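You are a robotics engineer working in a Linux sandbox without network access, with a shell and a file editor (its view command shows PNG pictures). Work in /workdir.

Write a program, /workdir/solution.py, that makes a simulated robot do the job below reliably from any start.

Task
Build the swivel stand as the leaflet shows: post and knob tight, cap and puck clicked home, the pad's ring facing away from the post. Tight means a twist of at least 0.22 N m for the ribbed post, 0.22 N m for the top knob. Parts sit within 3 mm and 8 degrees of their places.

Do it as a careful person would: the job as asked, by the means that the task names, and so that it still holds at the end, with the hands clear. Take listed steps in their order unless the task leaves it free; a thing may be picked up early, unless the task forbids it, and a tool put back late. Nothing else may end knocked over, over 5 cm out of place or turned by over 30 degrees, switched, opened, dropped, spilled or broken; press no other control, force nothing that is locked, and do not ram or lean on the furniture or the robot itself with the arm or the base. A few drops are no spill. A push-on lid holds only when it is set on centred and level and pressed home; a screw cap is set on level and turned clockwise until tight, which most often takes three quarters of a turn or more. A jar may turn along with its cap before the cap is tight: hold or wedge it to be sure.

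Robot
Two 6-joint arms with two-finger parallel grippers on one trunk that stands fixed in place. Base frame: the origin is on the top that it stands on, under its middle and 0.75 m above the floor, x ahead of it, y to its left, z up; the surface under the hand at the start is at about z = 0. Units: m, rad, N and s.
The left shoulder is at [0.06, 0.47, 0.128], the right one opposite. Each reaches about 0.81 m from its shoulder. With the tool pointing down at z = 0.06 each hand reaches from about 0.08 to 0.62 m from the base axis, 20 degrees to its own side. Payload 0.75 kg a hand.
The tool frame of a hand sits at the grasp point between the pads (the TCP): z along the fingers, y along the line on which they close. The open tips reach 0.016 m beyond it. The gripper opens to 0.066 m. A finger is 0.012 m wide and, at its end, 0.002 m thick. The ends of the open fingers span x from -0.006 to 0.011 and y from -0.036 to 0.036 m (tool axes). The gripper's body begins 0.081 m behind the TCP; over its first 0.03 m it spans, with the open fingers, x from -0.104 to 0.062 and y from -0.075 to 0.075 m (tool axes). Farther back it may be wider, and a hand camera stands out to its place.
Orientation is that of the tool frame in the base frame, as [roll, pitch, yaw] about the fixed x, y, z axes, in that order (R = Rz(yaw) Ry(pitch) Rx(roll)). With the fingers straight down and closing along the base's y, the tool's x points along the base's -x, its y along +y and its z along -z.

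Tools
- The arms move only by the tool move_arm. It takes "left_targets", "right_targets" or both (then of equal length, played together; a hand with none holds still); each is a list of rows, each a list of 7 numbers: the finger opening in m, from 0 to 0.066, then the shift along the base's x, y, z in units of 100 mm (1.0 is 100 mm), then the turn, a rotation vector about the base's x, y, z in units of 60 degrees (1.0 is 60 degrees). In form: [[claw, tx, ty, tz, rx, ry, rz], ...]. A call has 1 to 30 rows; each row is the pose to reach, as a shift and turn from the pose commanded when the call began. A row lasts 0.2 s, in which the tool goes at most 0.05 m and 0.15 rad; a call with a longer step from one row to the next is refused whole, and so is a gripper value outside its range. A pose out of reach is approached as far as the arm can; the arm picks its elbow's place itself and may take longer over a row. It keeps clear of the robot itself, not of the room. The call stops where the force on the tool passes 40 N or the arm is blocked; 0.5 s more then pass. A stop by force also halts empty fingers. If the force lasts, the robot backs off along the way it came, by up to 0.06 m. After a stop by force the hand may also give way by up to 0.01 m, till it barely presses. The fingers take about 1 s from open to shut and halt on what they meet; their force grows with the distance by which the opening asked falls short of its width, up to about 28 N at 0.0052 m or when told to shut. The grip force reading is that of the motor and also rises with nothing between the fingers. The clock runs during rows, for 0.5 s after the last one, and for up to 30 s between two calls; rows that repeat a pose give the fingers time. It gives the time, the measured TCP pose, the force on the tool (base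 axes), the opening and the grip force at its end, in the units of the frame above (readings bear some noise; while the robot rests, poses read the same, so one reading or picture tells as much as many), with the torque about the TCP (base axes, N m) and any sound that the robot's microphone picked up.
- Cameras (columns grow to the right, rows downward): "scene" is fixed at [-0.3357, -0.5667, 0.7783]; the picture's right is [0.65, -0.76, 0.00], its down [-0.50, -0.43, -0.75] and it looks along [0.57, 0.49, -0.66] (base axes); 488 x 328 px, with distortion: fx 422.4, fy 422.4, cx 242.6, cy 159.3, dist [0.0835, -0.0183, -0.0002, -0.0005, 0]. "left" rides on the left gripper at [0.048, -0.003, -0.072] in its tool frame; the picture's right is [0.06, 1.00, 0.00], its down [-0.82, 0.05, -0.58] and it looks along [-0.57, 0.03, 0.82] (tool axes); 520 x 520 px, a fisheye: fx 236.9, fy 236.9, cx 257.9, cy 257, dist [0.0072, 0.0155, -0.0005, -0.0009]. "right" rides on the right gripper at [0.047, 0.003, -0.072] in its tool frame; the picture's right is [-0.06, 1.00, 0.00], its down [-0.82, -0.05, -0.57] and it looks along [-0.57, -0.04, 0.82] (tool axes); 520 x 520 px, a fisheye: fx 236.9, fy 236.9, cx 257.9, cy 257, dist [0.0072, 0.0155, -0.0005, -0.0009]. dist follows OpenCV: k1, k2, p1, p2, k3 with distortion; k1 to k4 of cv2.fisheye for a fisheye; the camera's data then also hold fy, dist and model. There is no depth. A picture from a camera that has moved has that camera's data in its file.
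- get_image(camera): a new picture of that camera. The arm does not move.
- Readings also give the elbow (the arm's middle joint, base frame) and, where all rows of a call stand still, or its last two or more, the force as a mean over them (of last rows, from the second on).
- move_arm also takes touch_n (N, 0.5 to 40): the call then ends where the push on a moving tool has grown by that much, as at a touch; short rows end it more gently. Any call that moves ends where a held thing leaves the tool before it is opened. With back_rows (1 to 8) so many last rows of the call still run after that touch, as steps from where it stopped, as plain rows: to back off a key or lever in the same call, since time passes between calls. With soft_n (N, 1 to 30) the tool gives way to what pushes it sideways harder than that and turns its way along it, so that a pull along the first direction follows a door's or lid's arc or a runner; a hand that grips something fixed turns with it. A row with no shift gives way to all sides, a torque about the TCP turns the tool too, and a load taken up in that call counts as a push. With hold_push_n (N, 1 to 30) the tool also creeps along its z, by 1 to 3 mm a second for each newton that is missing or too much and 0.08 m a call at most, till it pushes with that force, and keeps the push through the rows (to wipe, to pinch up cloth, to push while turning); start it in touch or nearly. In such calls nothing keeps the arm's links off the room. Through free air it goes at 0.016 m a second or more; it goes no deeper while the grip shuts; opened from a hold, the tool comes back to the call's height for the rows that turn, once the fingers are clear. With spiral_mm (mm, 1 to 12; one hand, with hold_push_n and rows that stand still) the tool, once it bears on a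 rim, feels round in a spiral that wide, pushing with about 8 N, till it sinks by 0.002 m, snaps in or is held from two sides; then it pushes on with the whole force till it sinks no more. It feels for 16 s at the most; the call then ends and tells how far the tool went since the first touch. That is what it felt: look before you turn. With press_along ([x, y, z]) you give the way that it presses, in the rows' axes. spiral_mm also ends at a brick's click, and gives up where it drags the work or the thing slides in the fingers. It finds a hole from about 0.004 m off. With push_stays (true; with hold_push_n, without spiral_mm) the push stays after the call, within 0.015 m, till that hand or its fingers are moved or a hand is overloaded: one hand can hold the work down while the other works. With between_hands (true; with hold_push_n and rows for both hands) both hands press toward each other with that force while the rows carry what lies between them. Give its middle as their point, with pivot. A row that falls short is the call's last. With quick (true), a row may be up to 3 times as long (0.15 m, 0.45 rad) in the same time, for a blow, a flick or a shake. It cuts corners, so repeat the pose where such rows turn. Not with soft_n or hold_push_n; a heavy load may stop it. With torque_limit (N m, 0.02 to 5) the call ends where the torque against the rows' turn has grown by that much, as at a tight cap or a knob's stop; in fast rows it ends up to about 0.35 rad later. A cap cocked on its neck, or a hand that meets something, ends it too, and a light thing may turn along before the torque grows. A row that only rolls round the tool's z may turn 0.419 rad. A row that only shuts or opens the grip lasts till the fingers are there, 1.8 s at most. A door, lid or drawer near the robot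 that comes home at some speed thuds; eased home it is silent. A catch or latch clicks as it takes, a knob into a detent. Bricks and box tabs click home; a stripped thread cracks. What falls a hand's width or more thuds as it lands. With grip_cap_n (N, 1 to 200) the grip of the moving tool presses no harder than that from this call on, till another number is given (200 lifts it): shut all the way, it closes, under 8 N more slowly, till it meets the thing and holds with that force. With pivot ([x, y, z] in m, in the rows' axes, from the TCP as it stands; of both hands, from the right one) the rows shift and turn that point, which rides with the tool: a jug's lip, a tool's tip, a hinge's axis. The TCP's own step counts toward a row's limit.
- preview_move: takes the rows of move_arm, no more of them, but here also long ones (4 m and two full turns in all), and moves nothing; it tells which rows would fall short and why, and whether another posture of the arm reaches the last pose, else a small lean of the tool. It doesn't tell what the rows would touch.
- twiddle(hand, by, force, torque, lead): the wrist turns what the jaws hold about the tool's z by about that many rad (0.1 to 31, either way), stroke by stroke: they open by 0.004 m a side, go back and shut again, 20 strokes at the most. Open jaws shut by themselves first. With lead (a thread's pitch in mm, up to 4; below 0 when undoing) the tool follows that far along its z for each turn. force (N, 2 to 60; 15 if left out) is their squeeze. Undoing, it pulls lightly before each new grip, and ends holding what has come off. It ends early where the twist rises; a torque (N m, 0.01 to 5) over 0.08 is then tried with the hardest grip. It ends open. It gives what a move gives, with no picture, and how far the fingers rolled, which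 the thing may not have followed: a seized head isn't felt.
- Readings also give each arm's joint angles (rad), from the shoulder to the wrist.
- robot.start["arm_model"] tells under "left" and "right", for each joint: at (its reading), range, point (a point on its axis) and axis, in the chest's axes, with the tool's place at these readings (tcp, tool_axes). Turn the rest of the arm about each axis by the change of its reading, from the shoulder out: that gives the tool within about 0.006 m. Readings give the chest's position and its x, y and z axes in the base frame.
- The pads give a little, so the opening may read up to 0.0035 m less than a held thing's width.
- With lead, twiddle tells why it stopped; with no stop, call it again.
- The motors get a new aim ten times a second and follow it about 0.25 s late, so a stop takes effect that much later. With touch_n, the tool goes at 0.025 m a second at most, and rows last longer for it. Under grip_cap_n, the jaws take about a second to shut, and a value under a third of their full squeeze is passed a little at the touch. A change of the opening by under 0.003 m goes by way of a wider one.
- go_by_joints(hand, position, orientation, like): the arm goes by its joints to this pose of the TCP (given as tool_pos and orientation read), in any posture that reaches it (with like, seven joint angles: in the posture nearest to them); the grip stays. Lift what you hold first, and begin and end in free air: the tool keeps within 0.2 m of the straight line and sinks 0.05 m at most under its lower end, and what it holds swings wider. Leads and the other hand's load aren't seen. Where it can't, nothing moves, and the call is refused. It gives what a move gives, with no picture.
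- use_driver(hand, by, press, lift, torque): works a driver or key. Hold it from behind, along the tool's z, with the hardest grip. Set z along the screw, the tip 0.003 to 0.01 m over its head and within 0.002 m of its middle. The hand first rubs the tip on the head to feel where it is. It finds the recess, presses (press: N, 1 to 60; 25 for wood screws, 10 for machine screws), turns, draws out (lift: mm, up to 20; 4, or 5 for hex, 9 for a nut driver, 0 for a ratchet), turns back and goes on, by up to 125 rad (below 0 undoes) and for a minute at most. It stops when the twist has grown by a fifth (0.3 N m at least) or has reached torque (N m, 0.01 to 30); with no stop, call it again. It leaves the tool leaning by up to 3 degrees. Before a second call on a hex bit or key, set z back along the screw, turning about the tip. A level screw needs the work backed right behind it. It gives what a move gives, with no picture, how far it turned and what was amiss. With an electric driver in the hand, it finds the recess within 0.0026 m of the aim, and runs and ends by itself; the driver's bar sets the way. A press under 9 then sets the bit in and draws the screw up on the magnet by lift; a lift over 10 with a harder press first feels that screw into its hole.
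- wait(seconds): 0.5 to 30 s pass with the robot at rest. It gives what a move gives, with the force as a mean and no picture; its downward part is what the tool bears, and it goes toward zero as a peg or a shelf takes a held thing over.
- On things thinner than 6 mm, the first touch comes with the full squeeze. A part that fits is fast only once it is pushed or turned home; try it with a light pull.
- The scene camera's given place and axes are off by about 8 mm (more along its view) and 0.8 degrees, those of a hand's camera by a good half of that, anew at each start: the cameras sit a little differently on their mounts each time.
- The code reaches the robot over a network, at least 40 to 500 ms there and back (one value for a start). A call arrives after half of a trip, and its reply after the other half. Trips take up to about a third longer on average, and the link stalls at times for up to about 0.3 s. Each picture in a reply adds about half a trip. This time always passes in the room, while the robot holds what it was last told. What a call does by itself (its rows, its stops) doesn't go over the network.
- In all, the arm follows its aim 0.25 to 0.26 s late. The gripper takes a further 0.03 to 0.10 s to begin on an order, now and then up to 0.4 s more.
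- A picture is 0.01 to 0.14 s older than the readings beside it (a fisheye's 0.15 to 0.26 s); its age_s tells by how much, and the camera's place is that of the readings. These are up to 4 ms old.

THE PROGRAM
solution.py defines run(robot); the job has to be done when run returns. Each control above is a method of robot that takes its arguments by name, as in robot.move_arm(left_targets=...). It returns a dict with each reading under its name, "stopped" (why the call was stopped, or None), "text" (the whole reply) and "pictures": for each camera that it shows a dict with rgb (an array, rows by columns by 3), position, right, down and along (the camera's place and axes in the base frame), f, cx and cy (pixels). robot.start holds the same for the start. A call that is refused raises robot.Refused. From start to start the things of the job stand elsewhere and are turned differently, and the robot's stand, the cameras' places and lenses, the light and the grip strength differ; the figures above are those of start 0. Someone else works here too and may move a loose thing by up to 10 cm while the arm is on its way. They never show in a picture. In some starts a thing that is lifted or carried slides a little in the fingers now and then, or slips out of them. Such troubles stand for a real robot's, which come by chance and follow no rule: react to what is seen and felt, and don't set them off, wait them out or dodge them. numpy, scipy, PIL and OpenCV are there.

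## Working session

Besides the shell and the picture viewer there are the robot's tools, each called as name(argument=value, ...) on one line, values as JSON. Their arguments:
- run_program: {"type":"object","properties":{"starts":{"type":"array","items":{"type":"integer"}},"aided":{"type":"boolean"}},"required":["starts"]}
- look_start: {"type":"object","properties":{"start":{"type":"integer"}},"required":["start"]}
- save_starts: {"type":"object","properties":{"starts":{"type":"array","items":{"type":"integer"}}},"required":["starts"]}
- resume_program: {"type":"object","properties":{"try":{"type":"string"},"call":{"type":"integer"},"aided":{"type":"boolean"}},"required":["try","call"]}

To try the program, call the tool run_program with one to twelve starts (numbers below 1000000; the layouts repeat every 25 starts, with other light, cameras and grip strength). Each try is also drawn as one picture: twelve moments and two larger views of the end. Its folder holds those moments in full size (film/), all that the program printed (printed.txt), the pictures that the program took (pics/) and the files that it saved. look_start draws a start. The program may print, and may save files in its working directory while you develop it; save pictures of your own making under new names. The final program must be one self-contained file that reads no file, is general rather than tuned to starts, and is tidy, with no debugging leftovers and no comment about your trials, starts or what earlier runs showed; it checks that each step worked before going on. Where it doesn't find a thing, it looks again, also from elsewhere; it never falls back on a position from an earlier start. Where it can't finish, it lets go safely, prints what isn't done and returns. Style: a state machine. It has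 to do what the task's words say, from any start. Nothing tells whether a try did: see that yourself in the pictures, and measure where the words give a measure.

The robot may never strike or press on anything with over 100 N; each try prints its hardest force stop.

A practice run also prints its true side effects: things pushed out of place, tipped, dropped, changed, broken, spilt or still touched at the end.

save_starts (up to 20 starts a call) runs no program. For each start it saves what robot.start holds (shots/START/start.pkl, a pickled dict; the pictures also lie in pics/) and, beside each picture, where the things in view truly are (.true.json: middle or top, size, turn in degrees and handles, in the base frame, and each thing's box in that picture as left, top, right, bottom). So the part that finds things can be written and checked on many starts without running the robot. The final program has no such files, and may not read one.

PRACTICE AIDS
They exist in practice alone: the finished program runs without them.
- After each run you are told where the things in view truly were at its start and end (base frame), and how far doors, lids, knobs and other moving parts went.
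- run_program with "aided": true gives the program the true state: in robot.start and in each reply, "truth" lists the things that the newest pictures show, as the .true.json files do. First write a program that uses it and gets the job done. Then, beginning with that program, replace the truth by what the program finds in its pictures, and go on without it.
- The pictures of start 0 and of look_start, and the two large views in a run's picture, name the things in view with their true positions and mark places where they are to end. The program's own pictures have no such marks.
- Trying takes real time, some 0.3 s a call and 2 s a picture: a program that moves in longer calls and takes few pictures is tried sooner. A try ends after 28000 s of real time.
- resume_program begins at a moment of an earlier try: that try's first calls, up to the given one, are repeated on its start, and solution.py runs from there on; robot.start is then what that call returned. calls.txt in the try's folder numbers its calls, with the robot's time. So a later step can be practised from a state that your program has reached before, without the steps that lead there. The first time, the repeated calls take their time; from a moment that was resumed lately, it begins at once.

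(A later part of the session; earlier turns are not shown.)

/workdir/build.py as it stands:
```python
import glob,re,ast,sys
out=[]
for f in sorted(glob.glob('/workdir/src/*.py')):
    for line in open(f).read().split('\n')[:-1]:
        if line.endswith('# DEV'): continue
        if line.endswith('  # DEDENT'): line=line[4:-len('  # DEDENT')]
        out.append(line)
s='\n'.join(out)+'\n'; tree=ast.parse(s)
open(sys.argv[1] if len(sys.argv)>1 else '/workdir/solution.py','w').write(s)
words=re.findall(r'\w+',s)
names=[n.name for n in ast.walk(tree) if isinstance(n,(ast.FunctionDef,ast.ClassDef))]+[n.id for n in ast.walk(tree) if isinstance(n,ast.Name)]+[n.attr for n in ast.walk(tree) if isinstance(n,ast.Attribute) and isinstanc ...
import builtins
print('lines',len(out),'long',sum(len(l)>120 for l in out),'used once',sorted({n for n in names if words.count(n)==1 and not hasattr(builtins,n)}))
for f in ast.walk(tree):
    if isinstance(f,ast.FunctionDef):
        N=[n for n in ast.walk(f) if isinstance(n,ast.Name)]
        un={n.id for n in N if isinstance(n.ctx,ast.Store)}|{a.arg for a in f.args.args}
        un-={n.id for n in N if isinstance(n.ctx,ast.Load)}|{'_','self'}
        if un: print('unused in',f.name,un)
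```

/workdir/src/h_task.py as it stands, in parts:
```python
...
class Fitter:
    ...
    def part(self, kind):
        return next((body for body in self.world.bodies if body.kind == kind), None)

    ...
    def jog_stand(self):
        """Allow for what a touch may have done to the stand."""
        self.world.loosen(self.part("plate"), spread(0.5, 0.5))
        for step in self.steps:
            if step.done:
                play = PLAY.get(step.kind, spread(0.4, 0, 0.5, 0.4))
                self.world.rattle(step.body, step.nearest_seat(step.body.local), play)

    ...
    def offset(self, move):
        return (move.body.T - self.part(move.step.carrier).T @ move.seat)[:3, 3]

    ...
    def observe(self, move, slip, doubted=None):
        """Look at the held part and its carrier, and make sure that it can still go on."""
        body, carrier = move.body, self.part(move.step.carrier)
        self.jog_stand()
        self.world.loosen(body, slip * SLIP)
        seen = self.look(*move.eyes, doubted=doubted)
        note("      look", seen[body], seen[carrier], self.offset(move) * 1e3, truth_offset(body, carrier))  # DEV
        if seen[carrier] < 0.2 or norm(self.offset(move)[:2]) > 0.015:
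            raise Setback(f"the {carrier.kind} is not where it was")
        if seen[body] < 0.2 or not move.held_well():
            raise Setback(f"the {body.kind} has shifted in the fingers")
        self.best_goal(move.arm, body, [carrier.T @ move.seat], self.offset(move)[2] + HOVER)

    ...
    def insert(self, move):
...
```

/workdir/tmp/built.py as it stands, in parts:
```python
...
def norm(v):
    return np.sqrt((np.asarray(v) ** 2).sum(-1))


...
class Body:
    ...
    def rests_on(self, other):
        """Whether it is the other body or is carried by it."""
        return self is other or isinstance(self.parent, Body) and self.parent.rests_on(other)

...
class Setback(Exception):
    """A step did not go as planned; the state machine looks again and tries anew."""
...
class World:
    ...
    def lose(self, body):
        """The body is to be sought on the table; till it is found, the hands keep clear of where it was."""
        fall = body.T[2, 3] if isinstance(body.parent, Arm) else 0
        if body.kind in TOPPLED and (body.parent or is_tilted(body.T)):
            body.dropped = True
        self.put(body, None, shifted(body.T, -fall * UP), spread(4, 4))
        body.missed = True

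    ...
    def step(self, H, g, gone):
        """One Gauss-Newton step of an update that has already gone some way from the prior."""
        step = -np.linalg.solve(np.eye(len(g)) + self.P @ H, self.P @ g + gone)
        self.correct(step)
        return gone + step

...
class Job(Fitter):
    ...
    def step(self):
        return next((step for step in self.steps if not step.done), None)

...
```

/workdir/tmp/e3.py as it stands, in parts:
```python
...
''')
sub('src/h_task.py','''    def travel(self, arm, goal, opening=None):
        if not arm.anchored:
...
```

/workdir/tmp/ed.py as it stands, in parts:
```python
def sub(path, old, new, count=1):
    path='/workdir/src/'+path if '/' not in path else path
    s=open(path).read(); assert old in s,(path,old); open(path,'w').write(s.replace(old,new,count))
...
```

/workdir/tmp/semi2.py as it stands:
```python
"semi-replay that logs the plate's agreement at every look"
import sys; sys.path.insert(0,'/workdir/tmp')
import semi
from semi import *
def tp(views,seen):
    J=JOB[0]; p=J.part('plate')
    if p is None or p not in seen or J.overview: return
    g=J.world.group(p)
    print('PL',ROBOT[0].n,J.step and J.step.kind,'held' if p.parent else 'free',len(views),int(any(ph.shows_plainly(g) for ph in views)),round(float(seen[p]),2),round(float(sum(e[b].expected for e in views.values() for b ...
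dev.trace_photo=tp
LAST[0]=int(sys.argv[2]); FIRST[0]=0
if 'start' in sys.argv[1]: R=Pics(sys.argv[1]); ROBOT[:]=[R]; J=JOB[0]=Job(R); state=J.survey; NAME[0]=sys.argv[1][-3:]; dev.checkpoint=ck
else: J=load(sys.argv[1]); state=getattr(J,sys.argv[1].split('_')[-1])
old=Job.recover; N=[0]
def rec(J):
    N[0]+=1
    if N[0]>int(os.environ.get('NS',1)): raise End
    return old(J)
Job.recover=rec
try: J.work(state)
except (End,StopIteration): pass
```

```bash
cd /workdir; export OPENBLAS_NUM_THREADS=1; python - <<'E'
import sys; sys.path.insert(0,'tmp')
from ed import sub
sub('src/h_task.py','''        body, carrier = move.body, self.part(move.step.carrier)
        self.jog_stand()
''','''        body, carrier, plate = move.body, self.part(move.step.carrier), self.part("plate")
        self.jog_stand()
''')
sub('src/h_task.py','''        if seen[carrier] < 0.2 or norm(self.offset(move)[:2]) > 0.015:
''','''        if carrier.rests_on(plate) and seen[plate] < 0.52:  # Up to half of its edges may find a match by chance.
            self.world.lose(plate)
            raise Setback("the stand is not where it was")
        if seen[carrier] < 0.2 or norm(self.offset(move)[:2]) > 0.015:
''')
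E
cat tmp/ed.py; NS=3 python tmp/semi2.py 179_223_plan 252 2>&1 | cut -c1-200 | tail -30
```

```text
def sub(path, old, new, count=1):
    path='/workdir/src/'+path if '/' not in path else path
    s=open(path).read(); assert old in s,(path,old); open(path,'w').write(s.replace(old,new,count))
def between(path, a, b, new):
    path='/workdir/src/'+path if '/' not in path else path
    s=open(path).read(); i=s.index(a); j=s.index(b,i) if b else len(s); open(path,'w').write(s[:i]+new+s[j:])
PL 226 cover free 1 0 nan 0
[226] pick cover left lean 20.0 width 0.04 off [ 0.  0.  0. -0.  0. -0.]
PL 233 cover free 1 0 nan 0
[233]    in hand 0.918 [0.4  0.06 0.56 1.29 4.29 0.84]
[233]    watch [-157.72 -118.6    71.82] [ 1.58  0.04  2.23 -0.98  0.71  1.65]
PL 237 cover free 2 1 0.33 336
[237]       look 0.76 0.331 [-1.98  4.13 60.45] err [nan nan nan] tilt 1.4/None
[237] SETBACK the stand is not where it was
[245]    search [('plate', 0.88)]
PL 245 cover free 2 1 0.8 288
[245]    watch [  10.1  -225.3    82.08] [ 0.54 -0.09  2.34  0.96  0.81 -1.76]
PL 250 cover free 2 1 0.84 265
[250]       look 0.772 0.84 [-22.14  38.11  51.55] err [nan nan nan] tilt 0.9/None
[250] SETBACK the plate is not where it was
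```

```bash
cd /workdir; export OPENBLAS_NUM_THREADS=1; (timeout 500 python tmp/mock2.py runs/030_start145 2>&1 | tail -n 4 | cut -c1-200) & (CHAOS=1 timeout 500 python tmp/mock2.py runs/030_start145 2>&1 | tail -n 4 | cut -c1-200); wait; python build.py tmp/built.py; python tmp/lint.py tmp/built.py; diff tmp/built.py solution.py
```

```text
145 cpu 27 sim 927 [ 0.21 -0.01] plate>:l slug:l slug:l slug:r10 slug:l cover:l trim:l post:l The post is tight, with a twist of 0.50 N m. glide:r collar:r glide:r knob:l The knob is tight, with a twi
145 cpu 38 sim 1236 [ 0.21 -0.01] plate>:l slug:l slug:l slug:r10 slug:l cover:l <plate moved> !the plate is not where it was !the right arm stopped by chaos plate>:l trim:l post:l <puck moved> !the l
lines 2276 long 0 used once ['RED_SIDE', 'WHITE_SIDE', 'run']
unused def run
unused name WHITE_SIDE 175
unused name RED_SIDE 175
undefined set()
--- comments
176 # Colours relative to that of the table top.
333 # How a dropped part may come to lie: tilted about y after a turn about z, in degrees.
336 # Parts whose ends have the same outline; only the underside has a hole that is wider than this (mm, along y).
342 # Corners of a finger's outline in the tool frame, for the finger at +y with the gripper shut.
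348 NO_MATCH = (0.45, None)  # A match is a score and a pose.
520 p = 2 * solid.paint + 1 - p  # A body that lies has its sides lit and its ends in the shade.
608 # A shadow may turn the contrast round within one paint, and leave only the hue to tell a thing from the table.
884 # How a part may have moved in the fingers between two looks, in the tool's axes.
1129 # The turns (degrees) at which a kind's footprint is sought, and further ones that give the same footprint.
1354 # The stand is carried by the topmost thing that is fixed to its plate, once the named part is on.
1839 self.world.lose(body)  # It goes on to tip or roll.
1862 # A hand's own camera tells least along the tool's x; past the pad it sees nothing of the seat.
1875 if carrier.rests_on(plate) and seen[plate] < 0.52:  # Up to half of its edges may find a match by chance.
1984 # Things are sought in these rounds, the large ones first.
2210 move.seat = pose(move.seat[:3, 3])  # It is the same either way round, and the pad's turn counts from it.
1871c1871
<         body, carrier, plate = move.body, self.part(move.step.carrier), self.part("plate")
---
>         body, carrier = move.body, self.part(move.step.carrier)
1875,1877d1874
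<         if carrier.rests_on(plate) and seen[plate] < 0.52:  # Up to half of its edges may find a match by chance.
<             self.world.lose(plate)
<             raise Setback("the stand is not where it was")
```

```bash
cd /workdir; export OPENBLAS_NUM_THREADS=1; (timeout 500 python tmp/mock2.py runs/030_start145 2>&1 | tail -c 300) ; (CHAOS=1 timeout 500 python tmp/mock2.py runs/030_start145 2>&1 | tail -c 400); python build.py; cp solution.py tmp/final_036.py; cmp solution.py tmp/built.py && echo built; ps aux | grep python | grep -v grep | head -3; df -h /workdir | tail -n 1
```

```text
145 cpu 25 sim 927 [ 0.21 -0.01] plate>:l slug:l slug:l slug:r10 slug:l cover:l trim:l post:l The post is tight, with a twist of 0.50 N m. glide:r collar:r glide:r knob:l The knob is tight, with a twist of 0.50 N m. cradle:r10 link:r puck:r10 cap:r socket:r10 cap:r pad:r cap:r30 ok
ate>:l glide:r <plate moved> !the post is not where it was <plate moved> plate>:r knob:l !the left arm stopped by chaos knob:l The knob is tight, with a twist of 0.50 N m. cradle:r10 link:r <plate moved> <puck moved> plate>:l puck:r10 <plate moved> !the cradle is not where it was plate>:l cap:r !the right arm stopped by chaos socket:r cap:r pad:r cap:r30 !the right arm stopped by chaos cap:r30 ok
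lines 2276 long 0 used once ['RED_SIDE', 'WHITE_SIDE', 'run']
built
/dev/vda        252G   11G   71G  13% /
```

run_program(starts=[181,182,183,184,185,186,187,188,189,190,191,192])

```text
start 181: the program ran to its end; ended at 1579 s after 1074 calls; force stops 0; side effects: none; picture: runs/038_start181/film.png
truly, at the start (base frame, m): round base plate middle [0.307, 0.028, 0.03], turned -90.0 degrees; steel slug middle [0.282, -0.138, 0.007], turned 121.0 degrees; steel slug middle [0.098, 0.256, 0.007], turned -59.0 degrees; steel slug middle [0.183, -0.037, 0.007], turned -35.0 degrees; steel slug middle [0.139, 0.039, 0.007], turned -130.0 degrees; base cover middle [0.383, 0.414, 0.017], turned 128.0 degrees; silver trim ring middle [0.281, 0.205, 0.004], turned -149.0 degrees; white glide ring middle [0.369, -0.172, 0.004], turned 118.0 degrees; white glide ring middle [0.229, -0.378, 0.004], turned 100.0 degrees; two armed collar middle [0.051, -0.113, 0.017], turned -6.0 degrees; pinned link middle [0.303, -0.311, 0.014], turned 178.0 degrees; pad socket middle [0.353, -0.241, 0.018], turned -13.0 degrees; ring marked pad middle [0.405, -0.343, 0.069], turned -90.0 degrees; watch cradle middle [0.523, -0.256, 0.013], turned 143.0 degrees; ribbed post middle [0.372, 0.142, 0.043], turned -117.0 degrees; top knob middle [0.125, -0.244, 0.01], turned 124.0 degrees
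truly, at the end (base frame, m): round base plate middle [0.224, -0.011, 0.03], turned -93.0 degrees; base cover middle [0.224, -0.012, 0.022], turned 66.0 degrees; silver trim ring middle [0.224, -0.012, 0.043], turned -149.0 degrees; white glide ring middle [0.225, -0.011, 0.117], turned 137.0 degrees; two armed collar middle [0.24, -0.011, 0.112], turned -11.0 degrees; pinned link middle [0.217, -0.047, 0.118], turned -11.0 degrees; pad socket middle [0.173, -0.038, 0.137], turned 169.0 degrees; ring marked pad middle [0.172, -0.038, 0.196], turned -11.0 degrees; watch cradle middle [0.267, 0.024, 0.118], turned 178.0 degrees; ribbed post middle [0.224, -0.011, 0.09], turned -169.0 degrees; top knob middle [0.224, -0.011, 0.131], turned 94.0 degrees; red pin cap middle [0.261, -0.055, 0.127], turned 168.0 degrees; white watch puck middle [0.267, 0.024, 0.132], turned 4.0 degrees; spare link middle [0.32, -0.785, 0.008], turned 4.0 degrees; lead hank middle [0.461, -0.78, 0.011], turned -5.0 degrees
Setback: the slug has shifted in the fingers.
Setback: the slug has shifted in the fingers.
The post is tight, with a twist of 0.38 N m.
The knob is tight, with a twist of 0.47 N m.
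Setback: the cap has shifted in the fingers.
The stand is built.

start 182: the program ran to its end; ended at 1436 s after 962 calls; force stops 0; side effects: none; picture: runs/038_start182/film.png
truly, at the start (base frame, m): round base plate middle [0.278, -0.009, 0.03], turned 1.0 degrees; steel slug middle [0.431, 0.141, 0.007], turned 48.0 degrees; steel slug middle [0.475, 0.273, 0.007], turned -172.0 degrees; steel slug middle [0.4, -0.053, 0.007], turned -65.0 degrees; steel slug middle [0.174, 0.15, 0.007], turned 23.0 degrees; base cover middle [0.251, 0.406, 0.017], turned -160.0 degrees; silver trim ring middle [0.43, 0.075, 0.004], turned 179.0 degrees; white glide ring middle [0.085, 0.024, 0.004], turned -43.0 degrees; white glide ring middle [0.26, 0.15, 0.004], turned -60.0 degrees; two armed collar middle [0.154, -0.35, 0.017], turned -2.0 degrees; pinned link middle [0.35, -0.285, 0.014], turned -89.0 degrees; pad socket middle [0.24, -0.123, 0.018], turned -74.0 degrees; ring marked pad middle [0.405, -0.343, 0.069], turned -90.0 degrees; watch cradle middle [0.275, -0.207, 0.013], turned 33.0 degrees; ribbed post middle [0.385, 0.239, 0.043], turned -96.0 degrees; top knob middle [0.346, -0.142, 0.01], turned -66.0 degrees
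truly, at the end (base frame, m): round base plate middle [0.206, -0.006, 0.03], turned -3.0 degrees; base cover middle [0.207, -0.007, 0.022], turned 145.0 degrees; silver trim ring middle [0.206, -0.006, 0.043], turned -174.0 degrees; white glide ring middle [0.207, -0.006, 0.091], turned -101.0 degrees; white glide ring middle [0.206, -0.006, 0.117], turned -86.0 degrees; two armed collar middle [0.222, -0.005, 0.112], turned -7.0 degrees; pinned link middle [0.202, -0.042, 0.118], turned -7.0 degrees; pad socket middle [0.157, -0.036, 0.137], turned 173.0 degrees; ring marked pad middle [0.156, -0.036, 0.196], turned -7.0 degrees; watch cradle middle [0.247, 0.032, 0.118], turned 52.0 degrees; ribbed post middle [0.206, -0.006, 0.09], turned -152.0 degrees; top knob middle [0.206, -0.006, 0.131], turned -71.0 degrees; red pin cap middle [0.246, -0.047, 0.127], turned -81.0 degrees; white watch puck middle [0.247, 0.032, 0.132], turned -49.0 degrees; spare link middle [0.32, -0.785, 0.008], turned 4.0 degrees; lead hank middle [0.461, -0.78, 0.011], turned -5.0 degrees
Setback: the slug is not where it was.
The post is tight, with a twist of 0.38 N m.
The knob is tight, with a twist of 0.42 N m.
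The stand is built.

start 183: the program ran to its end; ended at 1754 s after 974 calls; force stops 0; side effects: none; picture: runs/038_start183/film.png
truly, at the start (base frame, m): round base plate middle [0.35, 0.058, 0.03], turned 113.0 degrees; steel slug middle [0.073, 0.246, 0.007], turned -16.0 degrees; steel slug middle [0.56, 0.247, 0.007], turned 147.0 degrees; steel slug middle [0.283, 0.185, 0.007], turned 175.0 degrees; steel slug middle [0.228, 0.231, 0.007], turned -142.0 degrees; base cover middle [0.332, 0.353, 0.017], turned -94.0 degrees; silver trim ring middle [0.506, 0.365, 0.004], turned 18.0 degrees; white glide ring middle [0.146, -0.325, 0.004], turned 42.0 degrees; white glide ring middle [0.222, -0.06, 0.004], turned -67.0 degrees; two armed collar middle [0.172, 0.134, 0.017], turned 176.0 degrees; pinned link middle [0.208, -0.195, 0.014], turned -121.0 degrees; pad socket middle [0.399, -0.23, 0.018], turned 179.0 degrees; ring marked pad middle [0.405, -0.343, 0.069], turned -90.0 degrees; watch cradle middle [0.326, -0.254, 0.013], turned -99.0 degrees; ribbed post middle [0.341, 0.22, 0.043], turned -110.0 degrees; top knob middle [0.164, 0.035, 0.01], turned 110.0 degrees
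truly, at the end (base frame, m): round base plate middle [0.207, -0.006, 0.03], turned 84.0 degrees; base cover middle [0.207, -0.006, 0.022], turned -156.0 degrees; silver trim ring middle [0.207, -0.007, 0.043], turned -47.0 degrees; white glide ring middle [0.207, -0.006, 0.117], turned 48.0 degrees; white glide ring middle [0.207, -0.006, 0.091], turned -60.0 degrees; two armed collar middle [0.223, -0.009, 0.112], turned -20.0 degrees; pinned link middle [0.194, -0.04, 0.118], turned -21.0 degrees; pad socket middle [0.152, -0.024, 0.137], turned 160.0 degrees; ring marked pad middle [0.151, -0.023, 0.196], turned -20.0 degrees; watch cradle middle [0.255, 0.021, 0.118], turned -59.0 degrees; ribbed post middle [0.207, -0.006, 0.09], turned -162.0 degrees; top knob middle [0.207, -0.006, 0.131], turned 87.0 degrees; red pin cap middle [0.236, -0.055, 0.127], turned -125.0 degrees; white watch puck middle [0.255, 0.021, 0.132], turned 163.0 degrees; spare link middle [0.32, -0.785, 0.008], turned 4.0 degrees; lead hank middle [0.461, -0.78, 0.011], turned -5.0 degrees
Setback: the slug is not where it was.
The post is tight, with a twist of 0.39 N m.
The knob is tight, with a twist of 0.35 N m.
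Setback: the cap has shifted in the fingers.
The stand is built.

start 184: the program ran to its end; ended at 1675 s after 1069 calls; force stops 0; side effects: none; picture: runs/038_start184/film.png
truly, at the start (base frame, m): round base plate middle [0.299, 0.051, 0.03], turned -96.0 degrees; steel slug middle [0.057, 0.088, 0.007], turned 131.0 degrees; steel slug middle [0.171, 0.026, 0.007], turned -15.0 degrees; steel slug middle [0.123, 0.12, 0.007], turned -2.0 degrees; steel slug middle [0.447, 0.11, 0.007], turned -143.0 degrees; base cover middle [0.175, 0.309, 0.017], turned -18.0 degrees; silver trim ring middle [0.353, 0.193, 0.004], turned 37.0 degrees; white glide ring middle [0.196, -0.082, 0.004], turned 118.0 degrees; white glide ring middle [0.226, -0.178, 0.004], turned -16.0 degrees; two armed collar middle [0.543, -0.257, 0.017], turned 19.0 degrees; pinned link middle [0.365, -0.477, 0.014], turned 75.0 degrees; pad socket middle [0.399, -0.225, 0.018], turned 179.0 degrees; ring marked pad middle [0.405, -0.343, 0.069], turned -90.0 degrees; watch cradle middle [0.388, -0.104, 0.013], turned 142.0 degrees; ribbed post middle [0.34, 0.406, 0.043], turned 175.0 degrees; top knob middle [0.079, -0.14, 0.01], turned 165.0 degrees
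truly, at the end (base frame, m): round base plate middle [0.207, -0.003, 0.03], turned -122.0 degrees; base cover middle [0.207, -0.003, 0.022], turned -89.0 degrees; silver trim ring middle [0.207, -0.004, 0.043], turned 7.0 degrees; white glide ring middle [0.207, -0.003, 0.117], turned 117.0 degrees; white glide ring middle [0.207, -0.003, 0.091], turned 4.0 degrees; two armed collar middle [0.223, -0.002, 0.112], turned -6.0 degrees; pinned link middle [0.204, -0.038, 0.118], turned -8.0 degrees; pad socket middle [0.159, -0.032, 0.137], turned 172.0 degrees; ring marked pad middle [0.158, -0.032, 0.196], turned -8.0 degrees; watch cradle middle [0.247, 0.035, 0.118], turned 161.0 degrees; ribbed post middle [0.207, -0.003, 0.09], turned 101.0 degrees; top knob middle [0.207, -0.003, 0.131], turned 163.0 degrees; red pin cap middle [0.248, -0.044, 0.127], turned 172.0 degrees; white watch puck middle [0.247, 0.035, 0.132], turned -175.0 degrees; spare link middle [0.32, -0.785, 0.008], turned 4.0 degrees; lead hank middle [0.461, -0.78, 0.011], turned -5.0 degrees
Setback: the left arm stopped in row 14 (left hand): the held thing left the tool; the commanded pose is now the measured one.
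Setback: the slug is not seen in the fingers.
Setback: the left arm stopped in row 1 (left hand): the held thing left the tool; the commanded pose is now the measured one.
The post is tight, with a twist of 0.34 N m.
The knob is tight, with a twist of 0.39 N m.
The stand is built.

start 185: the program ran to its end; ended at 1374 s after 975 calls; force stops 0; side effects: none; picture: runs/038_start185/film.png
truly, at the start (base frame, m): round base plate middle [0.303, 0.052, 0.03], turned -91.0 degrees; steel slug middle [0.122, 0.08, 0.007], turned -12.0 degrees; steel slug middle [0.378, 0.201, 0.007], turned 10.0 degrees; steel slug middle [0.263, -0.098, 0.007], turned 64.0 degrees; steel slug middle [0.419, 0.001, 0.007], turned 24.0 degrees; base cover middle [0.133, 0.266, 0.017], turned 175.0 degrees; silver trim ring middle [0.288, 0.204, 0.004], turned -109.0 degrees; white glide ring middle [0.185, 0.044, 0.004], turned 0.0 degrees; white glide ring middle [0.127, -0.3, 0.004], turned 6.0 degrees; two armed collar middle [0.133, -0.111, 0.017], turned -21.0 degrees; pinned link middle [0.224, -0.449, 0.014], turned 36.0 degrees; pad socket middle [0.458, -0.235, 0.018], turned -42.0 degrees; ring marked pad middle [0.405, -0.343, 0.069], turned -90.0 degrees; watch cradle middle [0.331, -0.497, 0.013], turned -100.0 degrees; ribbed post middle [0.393, 0.381, 0.043], turned -72.0 degrees; top knob middle [0.261, -0.286, 0.01], turned 29.0 degrees
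truly, at the end (base frame, m): round base plate middle [0.197, -0.014, 0.03], turned -110.0 degrees; base cover middle [0.197, -0.015, 0.022], turned 170.0 degrees; silver trim ring middle [0.197, -0.014, 0.043], turned -142.0 degrees; white glide ring middle [0.197, -0.014, 0.117], turned 15.0 degrees; two armed collar middle [0.213, -0.017, 0.112], turned -20.0 degrees; pinned link middle [0.185, -0.047, 0.118], turned -21.0 degrees; pad socket middle [0.143, -0.031, 0.137], turned -21.0 degrees; ring marked pad middle [0.142, -0.031, 0.196], turned -21.0 degrees; watch cradle middle [0.246, 0.013, 0.118], turned -23.0 degrees; ribbed post middle [0.197, -0.014, 0.09], turned -160.0 degrees; top knob middle [0.197, -0.014, 0.131], turned 49.0 degrees; red pin cap middle [0.226, -0.063, 0.127], turned 126.0 degrees; white watch puck middle [0.246, 0.013, 0.132], turned 56.0 degrees; spare link middle [0.32, -0.785, 0.008], turned 4.0 degrees; lead hank middle [0.461, -0.78, 0.011], turned -5.0 degrees
The post is tight, with a twist of 0.68 N m.
The knob is tight, with a twist of 0.42 N m.
The stand is built.

start 186: the program ran to its end; ended at 1681 s after 952 calls; force stops 0; side effects: none; picture: runs/038_start186/film.png
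truly, at the start (base frame, m): round base plate middle [0.162, 0.007, 0.03], turned -172.0 degrees; steel slug middle [0.457, 0.14, 0.007], turned -124.0 degrees; steel slug middle [0.251, 0.137, 0.007], turned -76.0 degrees; steel slug middle [0.186, 0.224, 0.007], turned -69.0 degrees; steel slug middle [0.28, -0.056, 0.007], turned -45.0 degrees; base cover middle [0.347, 0.371, 0.017], turned 22.0 degrees; silver trim ring middle [0.314, 0.229, 0.004], turned 136.0 degrees; white glide ring middle [0.512, -0.246, 0.004], turned -10.0 degrees; white glide ring middle [0.457, -0.02, 0.004], turned 146.0 degrees; two armed collar middle [0.334, -0.162, 0.017], turned -19.0 degrees; pinned link middle [0.253, -0.293, 0.014], turned -51.0 degrees; pad socket middle [0.345, -0.382, 0.018], turned 77.0 degrees; ring marked pad middle [0.405, -0.343, 0.069], turned -90.0 degrees; watch cradle middle [0.072, -0.287, 0.013], turned 91.0 degrees; ribbed post middle [0.383, 0.072, 0.043], turned -167.0 degrees; top knob middle [0.202, -0.13, 0.01], turned 80.0 degrees
truly, at the end (base frame, m): round base plate middle [0.194, 0.003, 0.03], turned -169.0 degrees; base cover middle [0.194, 0.002, 0.022], turned -36.0 degrees; silver trim ring middle [0.194, 0.002, 0.043], turned 102.0 degrees; white glide ring middle [0.194, 0.003, 0.117], turned 35.0 degrees; two armed collar middle [0.21, 0.001, 0.112], turned -19.0 degrees; pinned link middle [0.182, -0.031, 0.118], turned -18.0 degrees; pad socket middle [0.139, -0.017, 0.137], turned 161.0 degrees; ring marked pad middle [0.138, -0.017, 0.196], turned -19.0 degrees; watch cradle middle [0.242, 0.031, 0.118], turned -169.0 degrees; ribbed post middle [0.194, 0.003, 0.09], turned 145.0 degrees; top knob middle [0.194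, 0.003, 0.131], turned 98.0 degrees; red pin cap middle [0.225, -0.045, 0.127], turned -106.0 degrees; white watch puck middle [0.242, 0.031, 0.132], turned -180.0 degrees; spare link middle [0.32, -0.785, 0.008], turned 4.0 degrees; lead hank middle [0.461, -0.78, 0.011], turned -5.0 degrees
The post is tight, with a twist of 0.48 N m.
The knob is tight, with a twist of 0.38 N m.
Setback: the socket is not where it was.
Setback: the pad sticks on its way down.
The stand is built.

start 187: the program ran to its end; ended at 1733 s after 1041 calls; force stops 0; side effects: none; picture: runs/038_start187/film.png
truly, at the start (base frame, m): round base plate middle [0.363, -0.003, 0.03], turned 52.0 degrees; steel slug middle [0.318, 0.142, 0.007], turned -76.0 degrees; steel slug middle [0.158, 0.169, 0.007], turned 20.0 degrees; steel slug middle [0.118, 0.055, 0.007], turned 166.0 degrees; steel slug middle [0.438, 0.442, 0.007], turned 66.0 degrees; base cover middle [0.231, 0.386, 0.017], turned 161.0 degrees; silver trim ring middle [0.284, 0.254, 0.004], turned -49.0 degrees; white glide ring middle [0.197, 0.104, 0.004], turned -8.0 degrees; white glide ring middle [0.369, -0.147, 0.004], turned -57.0 degrees; two armed collar middle [0.164, -0.063, 0.017], turned 169.0 degrees; pinned link middle [0.165, -0.246, 0.014], turned 60.0 degrees; pad socket middle [0.32, -0.247, 0.018], turned 130.0 degrees; ring marked pad middle [0.405, -0.343, 0.069], turned -90.0 degrees; watch cradle middle [0.281, -0.353, 0.013], turned -119.0 degrees; ribbed post middle [0.384, 0.229, 0.043], turned 111.0 degrees; top knob middle [0.453, -0.136, 0.01], turned -172.0 degrees
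truly, at the end (base frame, m): round base plate middle [0.21, -0.029, 0.03], turned 72.0 degrees; base cover middle [0.209, -0.028, 0.022], turned 99.0 degrees; silver trim ring middle [0.21, -0.029, 0.043], turned -79.0 degrees; white glide ring middle [0.21, -0.029, 0.091], turned -10.0 degrees; white glide ring middle [0.209, -0.029, 0.117], turned -26.0 degrees; two armed collar middle [0.225, -0.027, 0.112], turned -6.0 degrees; pinned link middle [0.206, -0.064, 0.118], turned -6.0 degrees; pad socket middle [0.161, -0.06, 0.137], turned 174.0 degrees; ring marked pad middle [0.16, -0.06, 0.196], turned -5.0 degrees; watch cradle middle [0.249, 0.01, 0.118], turned -109.0 degrees; ribbed post middle [0.21, -0.029, 0.09], turned 56.0 degrees; top knob middle [0.21, -0.029, 0.131], turned -166.0 degrees; red pin cap middle [0.25, -0.069, 0.127], turned 26.0 degrees; white watch puck middle [0.249, 0.01, 0.132], turned 151.0 degrees; spare link middle [0.32, -0.785, 0.008], turned 4.0 degrees; lead hank middle [0.461, -0.78, 0.011], turned -5.0 degrees
The post is tight, with a twist of 0.43 N m.
Setback: the glide is not where it was.
The knob is tight, with a twist of 0.34 N m.
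The stand is built.

start 188: the program ran to its end; ended at 1513 s after 1068 calls; force stops 0; side effects: none; picture: runs/038_start188/film.png
truly, at the start (base frame, m): round base plate middle [0.256, 0.081, 0.03], turned 56.0 degrees; steel slug middle [0.264, 0.261, 0.007], turned -67.0 degrees; steel slug middle [0.325, -0.053, 0.007], turned -136.0 degrees; steel slug middle [0.37, 0.229, 0.007], turned -37.0 degrees; steel slug middle [0.41, -0.026, 0.007], turned -157.0 degrees; base cover middle [0.441, 0.434, 0.017], turned 118.0 degrees; silver trim ring middle [0.152, 0.305, 0.004], turned 84.0 degrees; white glide ring middle [0.494, -0.194, 0.004], turned 92.0 degrees; white glide ring middle [0.431, -0.143, 0.004], turned -99.0 degrees; two armed collar middle [0.309, -0.229, 0.017], turned 169.0 degrees; pinned link middle [0.584, -0.217, 0.014], turned 39.0 degrees; pad socket middle [0.514, -0.331, 0.018], turned -156.0 degrees; ring marked pad middle [0.405, -0.343, 0.069], turned -90.0 degrees; watch cradle middle [0.239, -0.364, 0.013], turned -35.0 degrees; ribbed post middle [0.082, 0.242, 0.043], turned 164.0 degrees; top knob middle [0.079, -0.121, 0.01], turned 4.0 degrees
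truly, at the end (base frame, m): round base plate middle [0.177, 0.009, 0.03], turned 41.0 degrees; base cover middle [0.177, 0.009, 0.022], turned 41.0 degrees; silver trim ring middle [0.177, 0.008, 0.043], turned 58.0 degrees; white glide ring middle [0.177, 0.009, 0.117], turned -168.0 degrees; two armed collar middle [0.193, 0.007, 0.112], turned -19.0 degrees; pinned link middle [0.165, -0.027, 0.118], turned -17.0 degrees; pad socket middle [0.122, -0.014, 0.137], turned 162.0 degrees; ring marked pad middle [0.12, -0.013, 0.196], turned -19.0 degrees; watch cradle middle [0.224, 0.037, 0.118], turned -12.0 degrees; ribbed post middle [0.177, 0.009, 0.09], turned 151.0 degrees; top knob middle [0.177, 0.009, 0.131], turned -3.0 degrees; red pin cap middle [0.207, -0.039, 0.127], turned -109.0 degrees; white watch puck middle [0.224, 0.037, 0.132], turned -47.0 degrees; spare link middle [0.32, -0.785, 0.008], turned 4.0 degrees; lead hank middle [0.461, -0.78, 0.011], turned -5.0 degrees
Setback: the right arm stopped in row 1 (right hand): the held thing left the tool; the commanded pose is now the measured one.
Setback: the trim has shifted in the fingers.
The post is tight, with a twist of 0.39 N m.
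Setback: the glide is not where it was.
The knob is tight, with a twist of 0.51 N m.
The stand is built.

start 189: the program ran to its end; ended at 1020 s after 574 calls; force stops 0; side effects: none; picture: runs/038_start189/film.png
truly, at the start (base frame, m): round base plate middle [0.305, 0.037, 0.03], turned -90.0 degrees; steel slug middle [0.389, 0.172, 0.007], turned 34.0 degrees; steel slug middle [0.315, 0.218, 0.007], turned 129.0 degrees; steel slug middle [0.221, 0.171, 0.007], turned -101.0 degrees; steel slug middle [0.358, 0.297, 0.007], turned -167.0 degrees; base cover middle [0.253, 0.358, 0.017], turned -1.0 degrees; silver trim ring middle [0.427, 0.248, 0.004], turned -101.0 degrees; white glide ring middle [0.45, 0.065, 0.004], turned -18.0 degrees; white glide ring middle [0.193, 0.076, 0.004], turned 12.0 degrees; two armed collar middle [0.397, -0.134, 0.017], turned 41.0 degrees; pinned link middle [0.28, -0.24, 0.014], turned 111.0 degrees; pad socket middle [0.241, -0.112, 0.018], turned -154.0 degrees; ring marked pad middle [0.405, -0.343, 0.069], turned -90.0 degrees; watch cradle middle [0.453, -0.237, 0.013], turned 59.0 degrees; ribbed post middle [0.42, -0.001, 0.043], turned 50.0 degrees; top knob middle [0.506, -0.172, 0.01], turned 157.0 degrees
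truly, at the end (base frame, m): round base plate middle [0.168, 0.012, 0.03], turned -106.0 degrees; base cover middle [0.168, 0.012, 0.022], turned -40.0 degrees; white glide ring middle [0.204, -0.006, 0.031], turned 4.0 degrees; two armed collar middle [0.184, 0.015, 0.112], turned 1.0 degrees; pinned link middle [0.28, -0.24, 0.014], turned 111.0 degrees; pad socket middle [0.241, -0.112, 0.018], turned -154.0 degrees; ring marked pad middle [0.405, -0.343, 0.069], turned -90.0 degrees; watch cradle middle [0.453, -0.237, 0.013], turned 59.0 degrees; ribbed post middle [0.168, 0.012, 0.09], turned 12.0 degrees; top knob middle [0.506, -0.172, 0.01], turned 157.0 degrees; red pin cap middle [0.114, -0.157, 0.006], turned 58.0 degrees; white watch puck middle [0.111, -0.257, 0.006], turned 58.0 degrees; spare link middle [0.32, -0.785, 0.008], turned 4.0 degrees; lead hank middle [0.461, -0.78, 0.011], turned -5.0 degrees
Setback: the cap is not where it was.
Setback: the left arm stopped in row 9 (left hand): the held thing left the tool; the commanded pose is now the measured one.
The post is tight, with a twist of 0.35 N m.
Setback: the left arm stopped in row 17 (left hand): the held thing left the tool; the commanded pose is now the measured one.
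The glide can't be found.
Not done: upper glide ring, knob, cradle, link, puck, cap, socket, pad.

start 190: the program ran to its end; ended at 1650 s after 978 calls; force stops 0; side effects: none; picture: runs/038_start190/film.png
truly, at the start (base frame, m): round base plate middle [0.322, -0.082, 0.03], turned 12.0 degrees; steel slug middle [0.415, 0.26, 0.007], turned 107.0 degrees; steel slug middle [0.389, 0.314, 0.007], turned 56.0 degrees; steel slug middle [0.248, 0.163, 0.007], turned 0.0 degrees; steel slug middle [0.283, 0.069, 0.007], turned -108.0 degrees; base cover middle [0.175, 0.329, 0.017], turned 110.0 degrees; silver trim ring middle [0.434, 0.103, 0.004], turned -6.0 degrees; white glide ring middle [0.177, 0.14, 0.004], turned -177.0 degrees; white glide ring middle [0.107, -0.1, 0.004], turned 69.0 degrees; two armed collar middle [0.113, -0.322, 0.017], turned 143.0 degrees; pinned link middle [0.376, -0.457, 0.014], turned 161.0 degrees; pad socket middle [0.114, -0.212, 0.018], turned 137.0 degrees; ring marked pad middle [0.405, -0.343, 0.069], turned -90.0 degrees; watch cradle middle [0.286, -0.371, 0.013], turned 144.0 degrees; ribbed post middle [0.339, 0.426, 0.043], turned 46.0 degrees; top knob middle [0.482, -0.234, 0.01], turned 98.0 degrees
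truly, at the end (base frame, m): round base plate middle [0.205, -0.011, 0.03], turned 26.0 degrees; base cover middle [0.205, -0.011, 0.022], turned 136.0 degrees; silver trim ring middle [0.204, -0.011, 0.043], turned -25.0 degrees; white glide ring middle [0.205, -0.011, 0.117], turned -149.0 degrees; white glide ring middle [0.205, -0.011, 0.091], turned 60.0 degrees; two armed collar middle [0.22, -0.01, 0.112], turned -5.0 degrees; pinned link middle [0.201, -0.048, 0.118], turned -5.0 degrees; pad socket middle [0.156, -0.044, 0.137], turned 175.0 degrees; ring marked pad middle [0.155, -0.044, 0.196], turned -5.0 degrees; watch cradle middle [0.244, 0.027, 0.118], turned 148.0 degrees; ribbed post middle [0.205, -0.011, 0.09], turned -34.0 degrees; top knob middle [0.205, -0.011, 0.131], turned 156.0 degrees; red pin cap middle [0.245, -0.051, 0.127], turned -147.0 degrees; white watch puck middle [0.244, 0.027, 0.132], turned 94.0 degrees; spare link middle [0.32, -0.785, 0.008], turned 4.0 degrees; lead hank middle [0.461, -0.78, 0.011], turned -5.0 degrees
Setback: the slug is not where it was.
The post is tight, with a twist of 0.41 N m.
The knob is tight, with a twist of 0.33 N m.
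Setback: the cap has shifted in the fingers.
The stand is built.

start 191: the program ran to its end; ended at 1494 s after 913 calls; force stops 0; side effects: none; picture: runs/038_start191/film.png
truly, at the start (base frame, m): round base plate middle [0.3, 0.029, 0.03], turned -84.0 degrees; steel slug middle [0.528, 0.293, 0.007], turned 140.0 degrees; steel slug middle [0.059, 0.278, 0.007], turned -169.0 degrees; steel slug middle [0.353, 0.182, 0.007], turned 167.0 degrees; steel slug middle [0.201, 0.144, 0.007], turned 74.0 degrees; base cover middle [0.354, 0.35, 0.017], turned -50.0 degrees; silver trim ring middle [0.423, 0.043, 0.004], turned 154.0 degrees; white glide ring middle [0.2, -0.095, 0.004], turned -7.0 degrees; white glide ring middle [0.302, -0.295, 0.004], turned 42.0 degrees; two armed collar middle [0.304, -0.175, 0.017], turned -86.0 degrees; pinned link middle [0.163, -0.186, 0.014], turned -2.0 degrees; pad socket middle [0.086, -0.232, 0.018], turned 78.0 degrees; ring marked pad middle [0.405, -0.343, 0.069], turned -90.0 degrees; watch cradle middle [0.343, -0.429, 0.013], turned 50.0 degrees; ribbed post middle [0.136, 0.12, 0.043], turned 123.0 degrees; top knob middle [0.42, -0.107, 0.01], turned 129.0 degrees
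truly, at the end (base frame, m): round base plate middle [0.206, -0.01, 0.03], turned -111.0 degrees; base cover middle [0.206, -0.01, 0.022], turned -115.0 degrees; silver trim ring middle [0.206, -0.009, 0.043], turned 134.0 degrees; white glide ring middle [0.206, -0.01, 0.117], turned 84.0 degrees; two armed collar middle [0.221, -0.013, 0.112], turned -23.0 degrees; pinned link middle [0.191, -0.044, 0.118], turned -23.0 degrees; pad socket middle [0.149, -0.027, 0.137], turned -23.0 degrees; ring marked pad middle [0.148, -0.026, 0.196], turned -23.0 degrees; watch cradle middle [0.255, 0.014, 0.118], turned 163.0 degrees; top knob middle [0.206, -0.01, 0.131], turned 146.0 degrees; red pin cap middle [0.232, -0.061, 0.127], turned -148.0 degrees; white watch puck middle [0.255, 0.014, 0.132], turned 0.0 degrees; spare link middle [0.32, -0.785, 0.008], turned 4.0 degrees; lead hank middle [0.461, -0.78, 0.011], turned -5.0 degrees
The post is tight, with a twist of 0.33 N m.
The knob is tight, with a twist of 0.40 N m.
The stand is built.

start 192: the program ran to its end; ended at 1947 s after 1058 calls; force stops 0; side effects: none; picture: runs/038_start192/film.png
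truly, at the start (base frame, m): round base plate middle [0.133, 0.045, 0.03], turned 92.0 degrees; steel slug middle [0.368, 0.051, 0.007], turned 154.0 degrees; steel slug middle [0.394, 0.186, 0.007], turned -78.0 degrees; steel slug middle [0.426, 0.237, 0.007], turned 16.0 degrees; steel slug middle [0.287, 0.197, 0.007], turned -15.0 degrees; base cover middle [0.253, 0.493, 0.017], turned -45.0 degrees; silver trim ring middle [0.373, -0.026, 0.004], turned 112.0 degrees; white glide ring middle [0.374, -0.236, 0.004], turned 101.0 degrees; white glide ring middle [0.526, -0.14, 0.004], turned 112.0 degrees; two armed collar middle [0.375, -0.126, 0.017], turned 14.0 degrees; pinned link middle [0.19, -0.163, 0.014], turned -115.0 degrees; pad socket middle [0.334, -0.333, 0.018], turned -131.0 degrees; ring marked pad middle [0.405, -0.343, 0.069], turned -90.0 degrees; watch cradle middle [0.251, -0.315, 0.013], turned 43.0 degrees; ribbed post middle [0.292, 0.294, 0.043], turned -91.0 degrees; top knob middle [0.243, 0.009, 0.01], turned 89.0 degrees
truly, at the end (base frame, m): round base plate middle [0.197, -0.018, 0.03], turned 87.0 degrees; base cover middle [0.197, -0.017, 0.022], turned -133.0 degrees; silver trim ring middle [0.197, -0.017, 0.043], turned 122.0 degrees; white glide ring middle [0.197, -0.018, 0.117], turned 77.0 degrees; two armed collar middle [0.213, -0.02, 0.112], turned -18.0 degrees; pinned link middle [0.186, -0.052, 0.118], turned -18.0 degrees; pad socket middle [0.143, -0.038, 0.137], turned -18.0 degrees; ring marked pad middle [0.142, -0.038, 0.196], turned -18.0 degrees; watch cradle middle [0.244, 0.011, 0.118], turned 62.0 degrees; ribbed post middle [0.197, -0.018, 0.09], turned -152.0 degrees; top knob middle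 [0.197, -0.018, 0.131], turned 76.0 degrees; red pin cap middle [0.228, -0.066, 0.127], turned 72.0 degrees; white watch puck middle [0.244, 0.011, 0.132], turned 159.0 degrees; spare link middle [0.32, -0.785, 0.008], turned 4.0 degrees; lead hank middle [0.461, -0.78, 0.011], turned -5.0 degrees; swivel stand leaflet middle [0.59, 0.139, 0.133], turned -86.0 degrees
The post is tight, with a twist of 0.40 N m.
The knob is tight, with a twist of 0.34 N m.
The stand is built.
```

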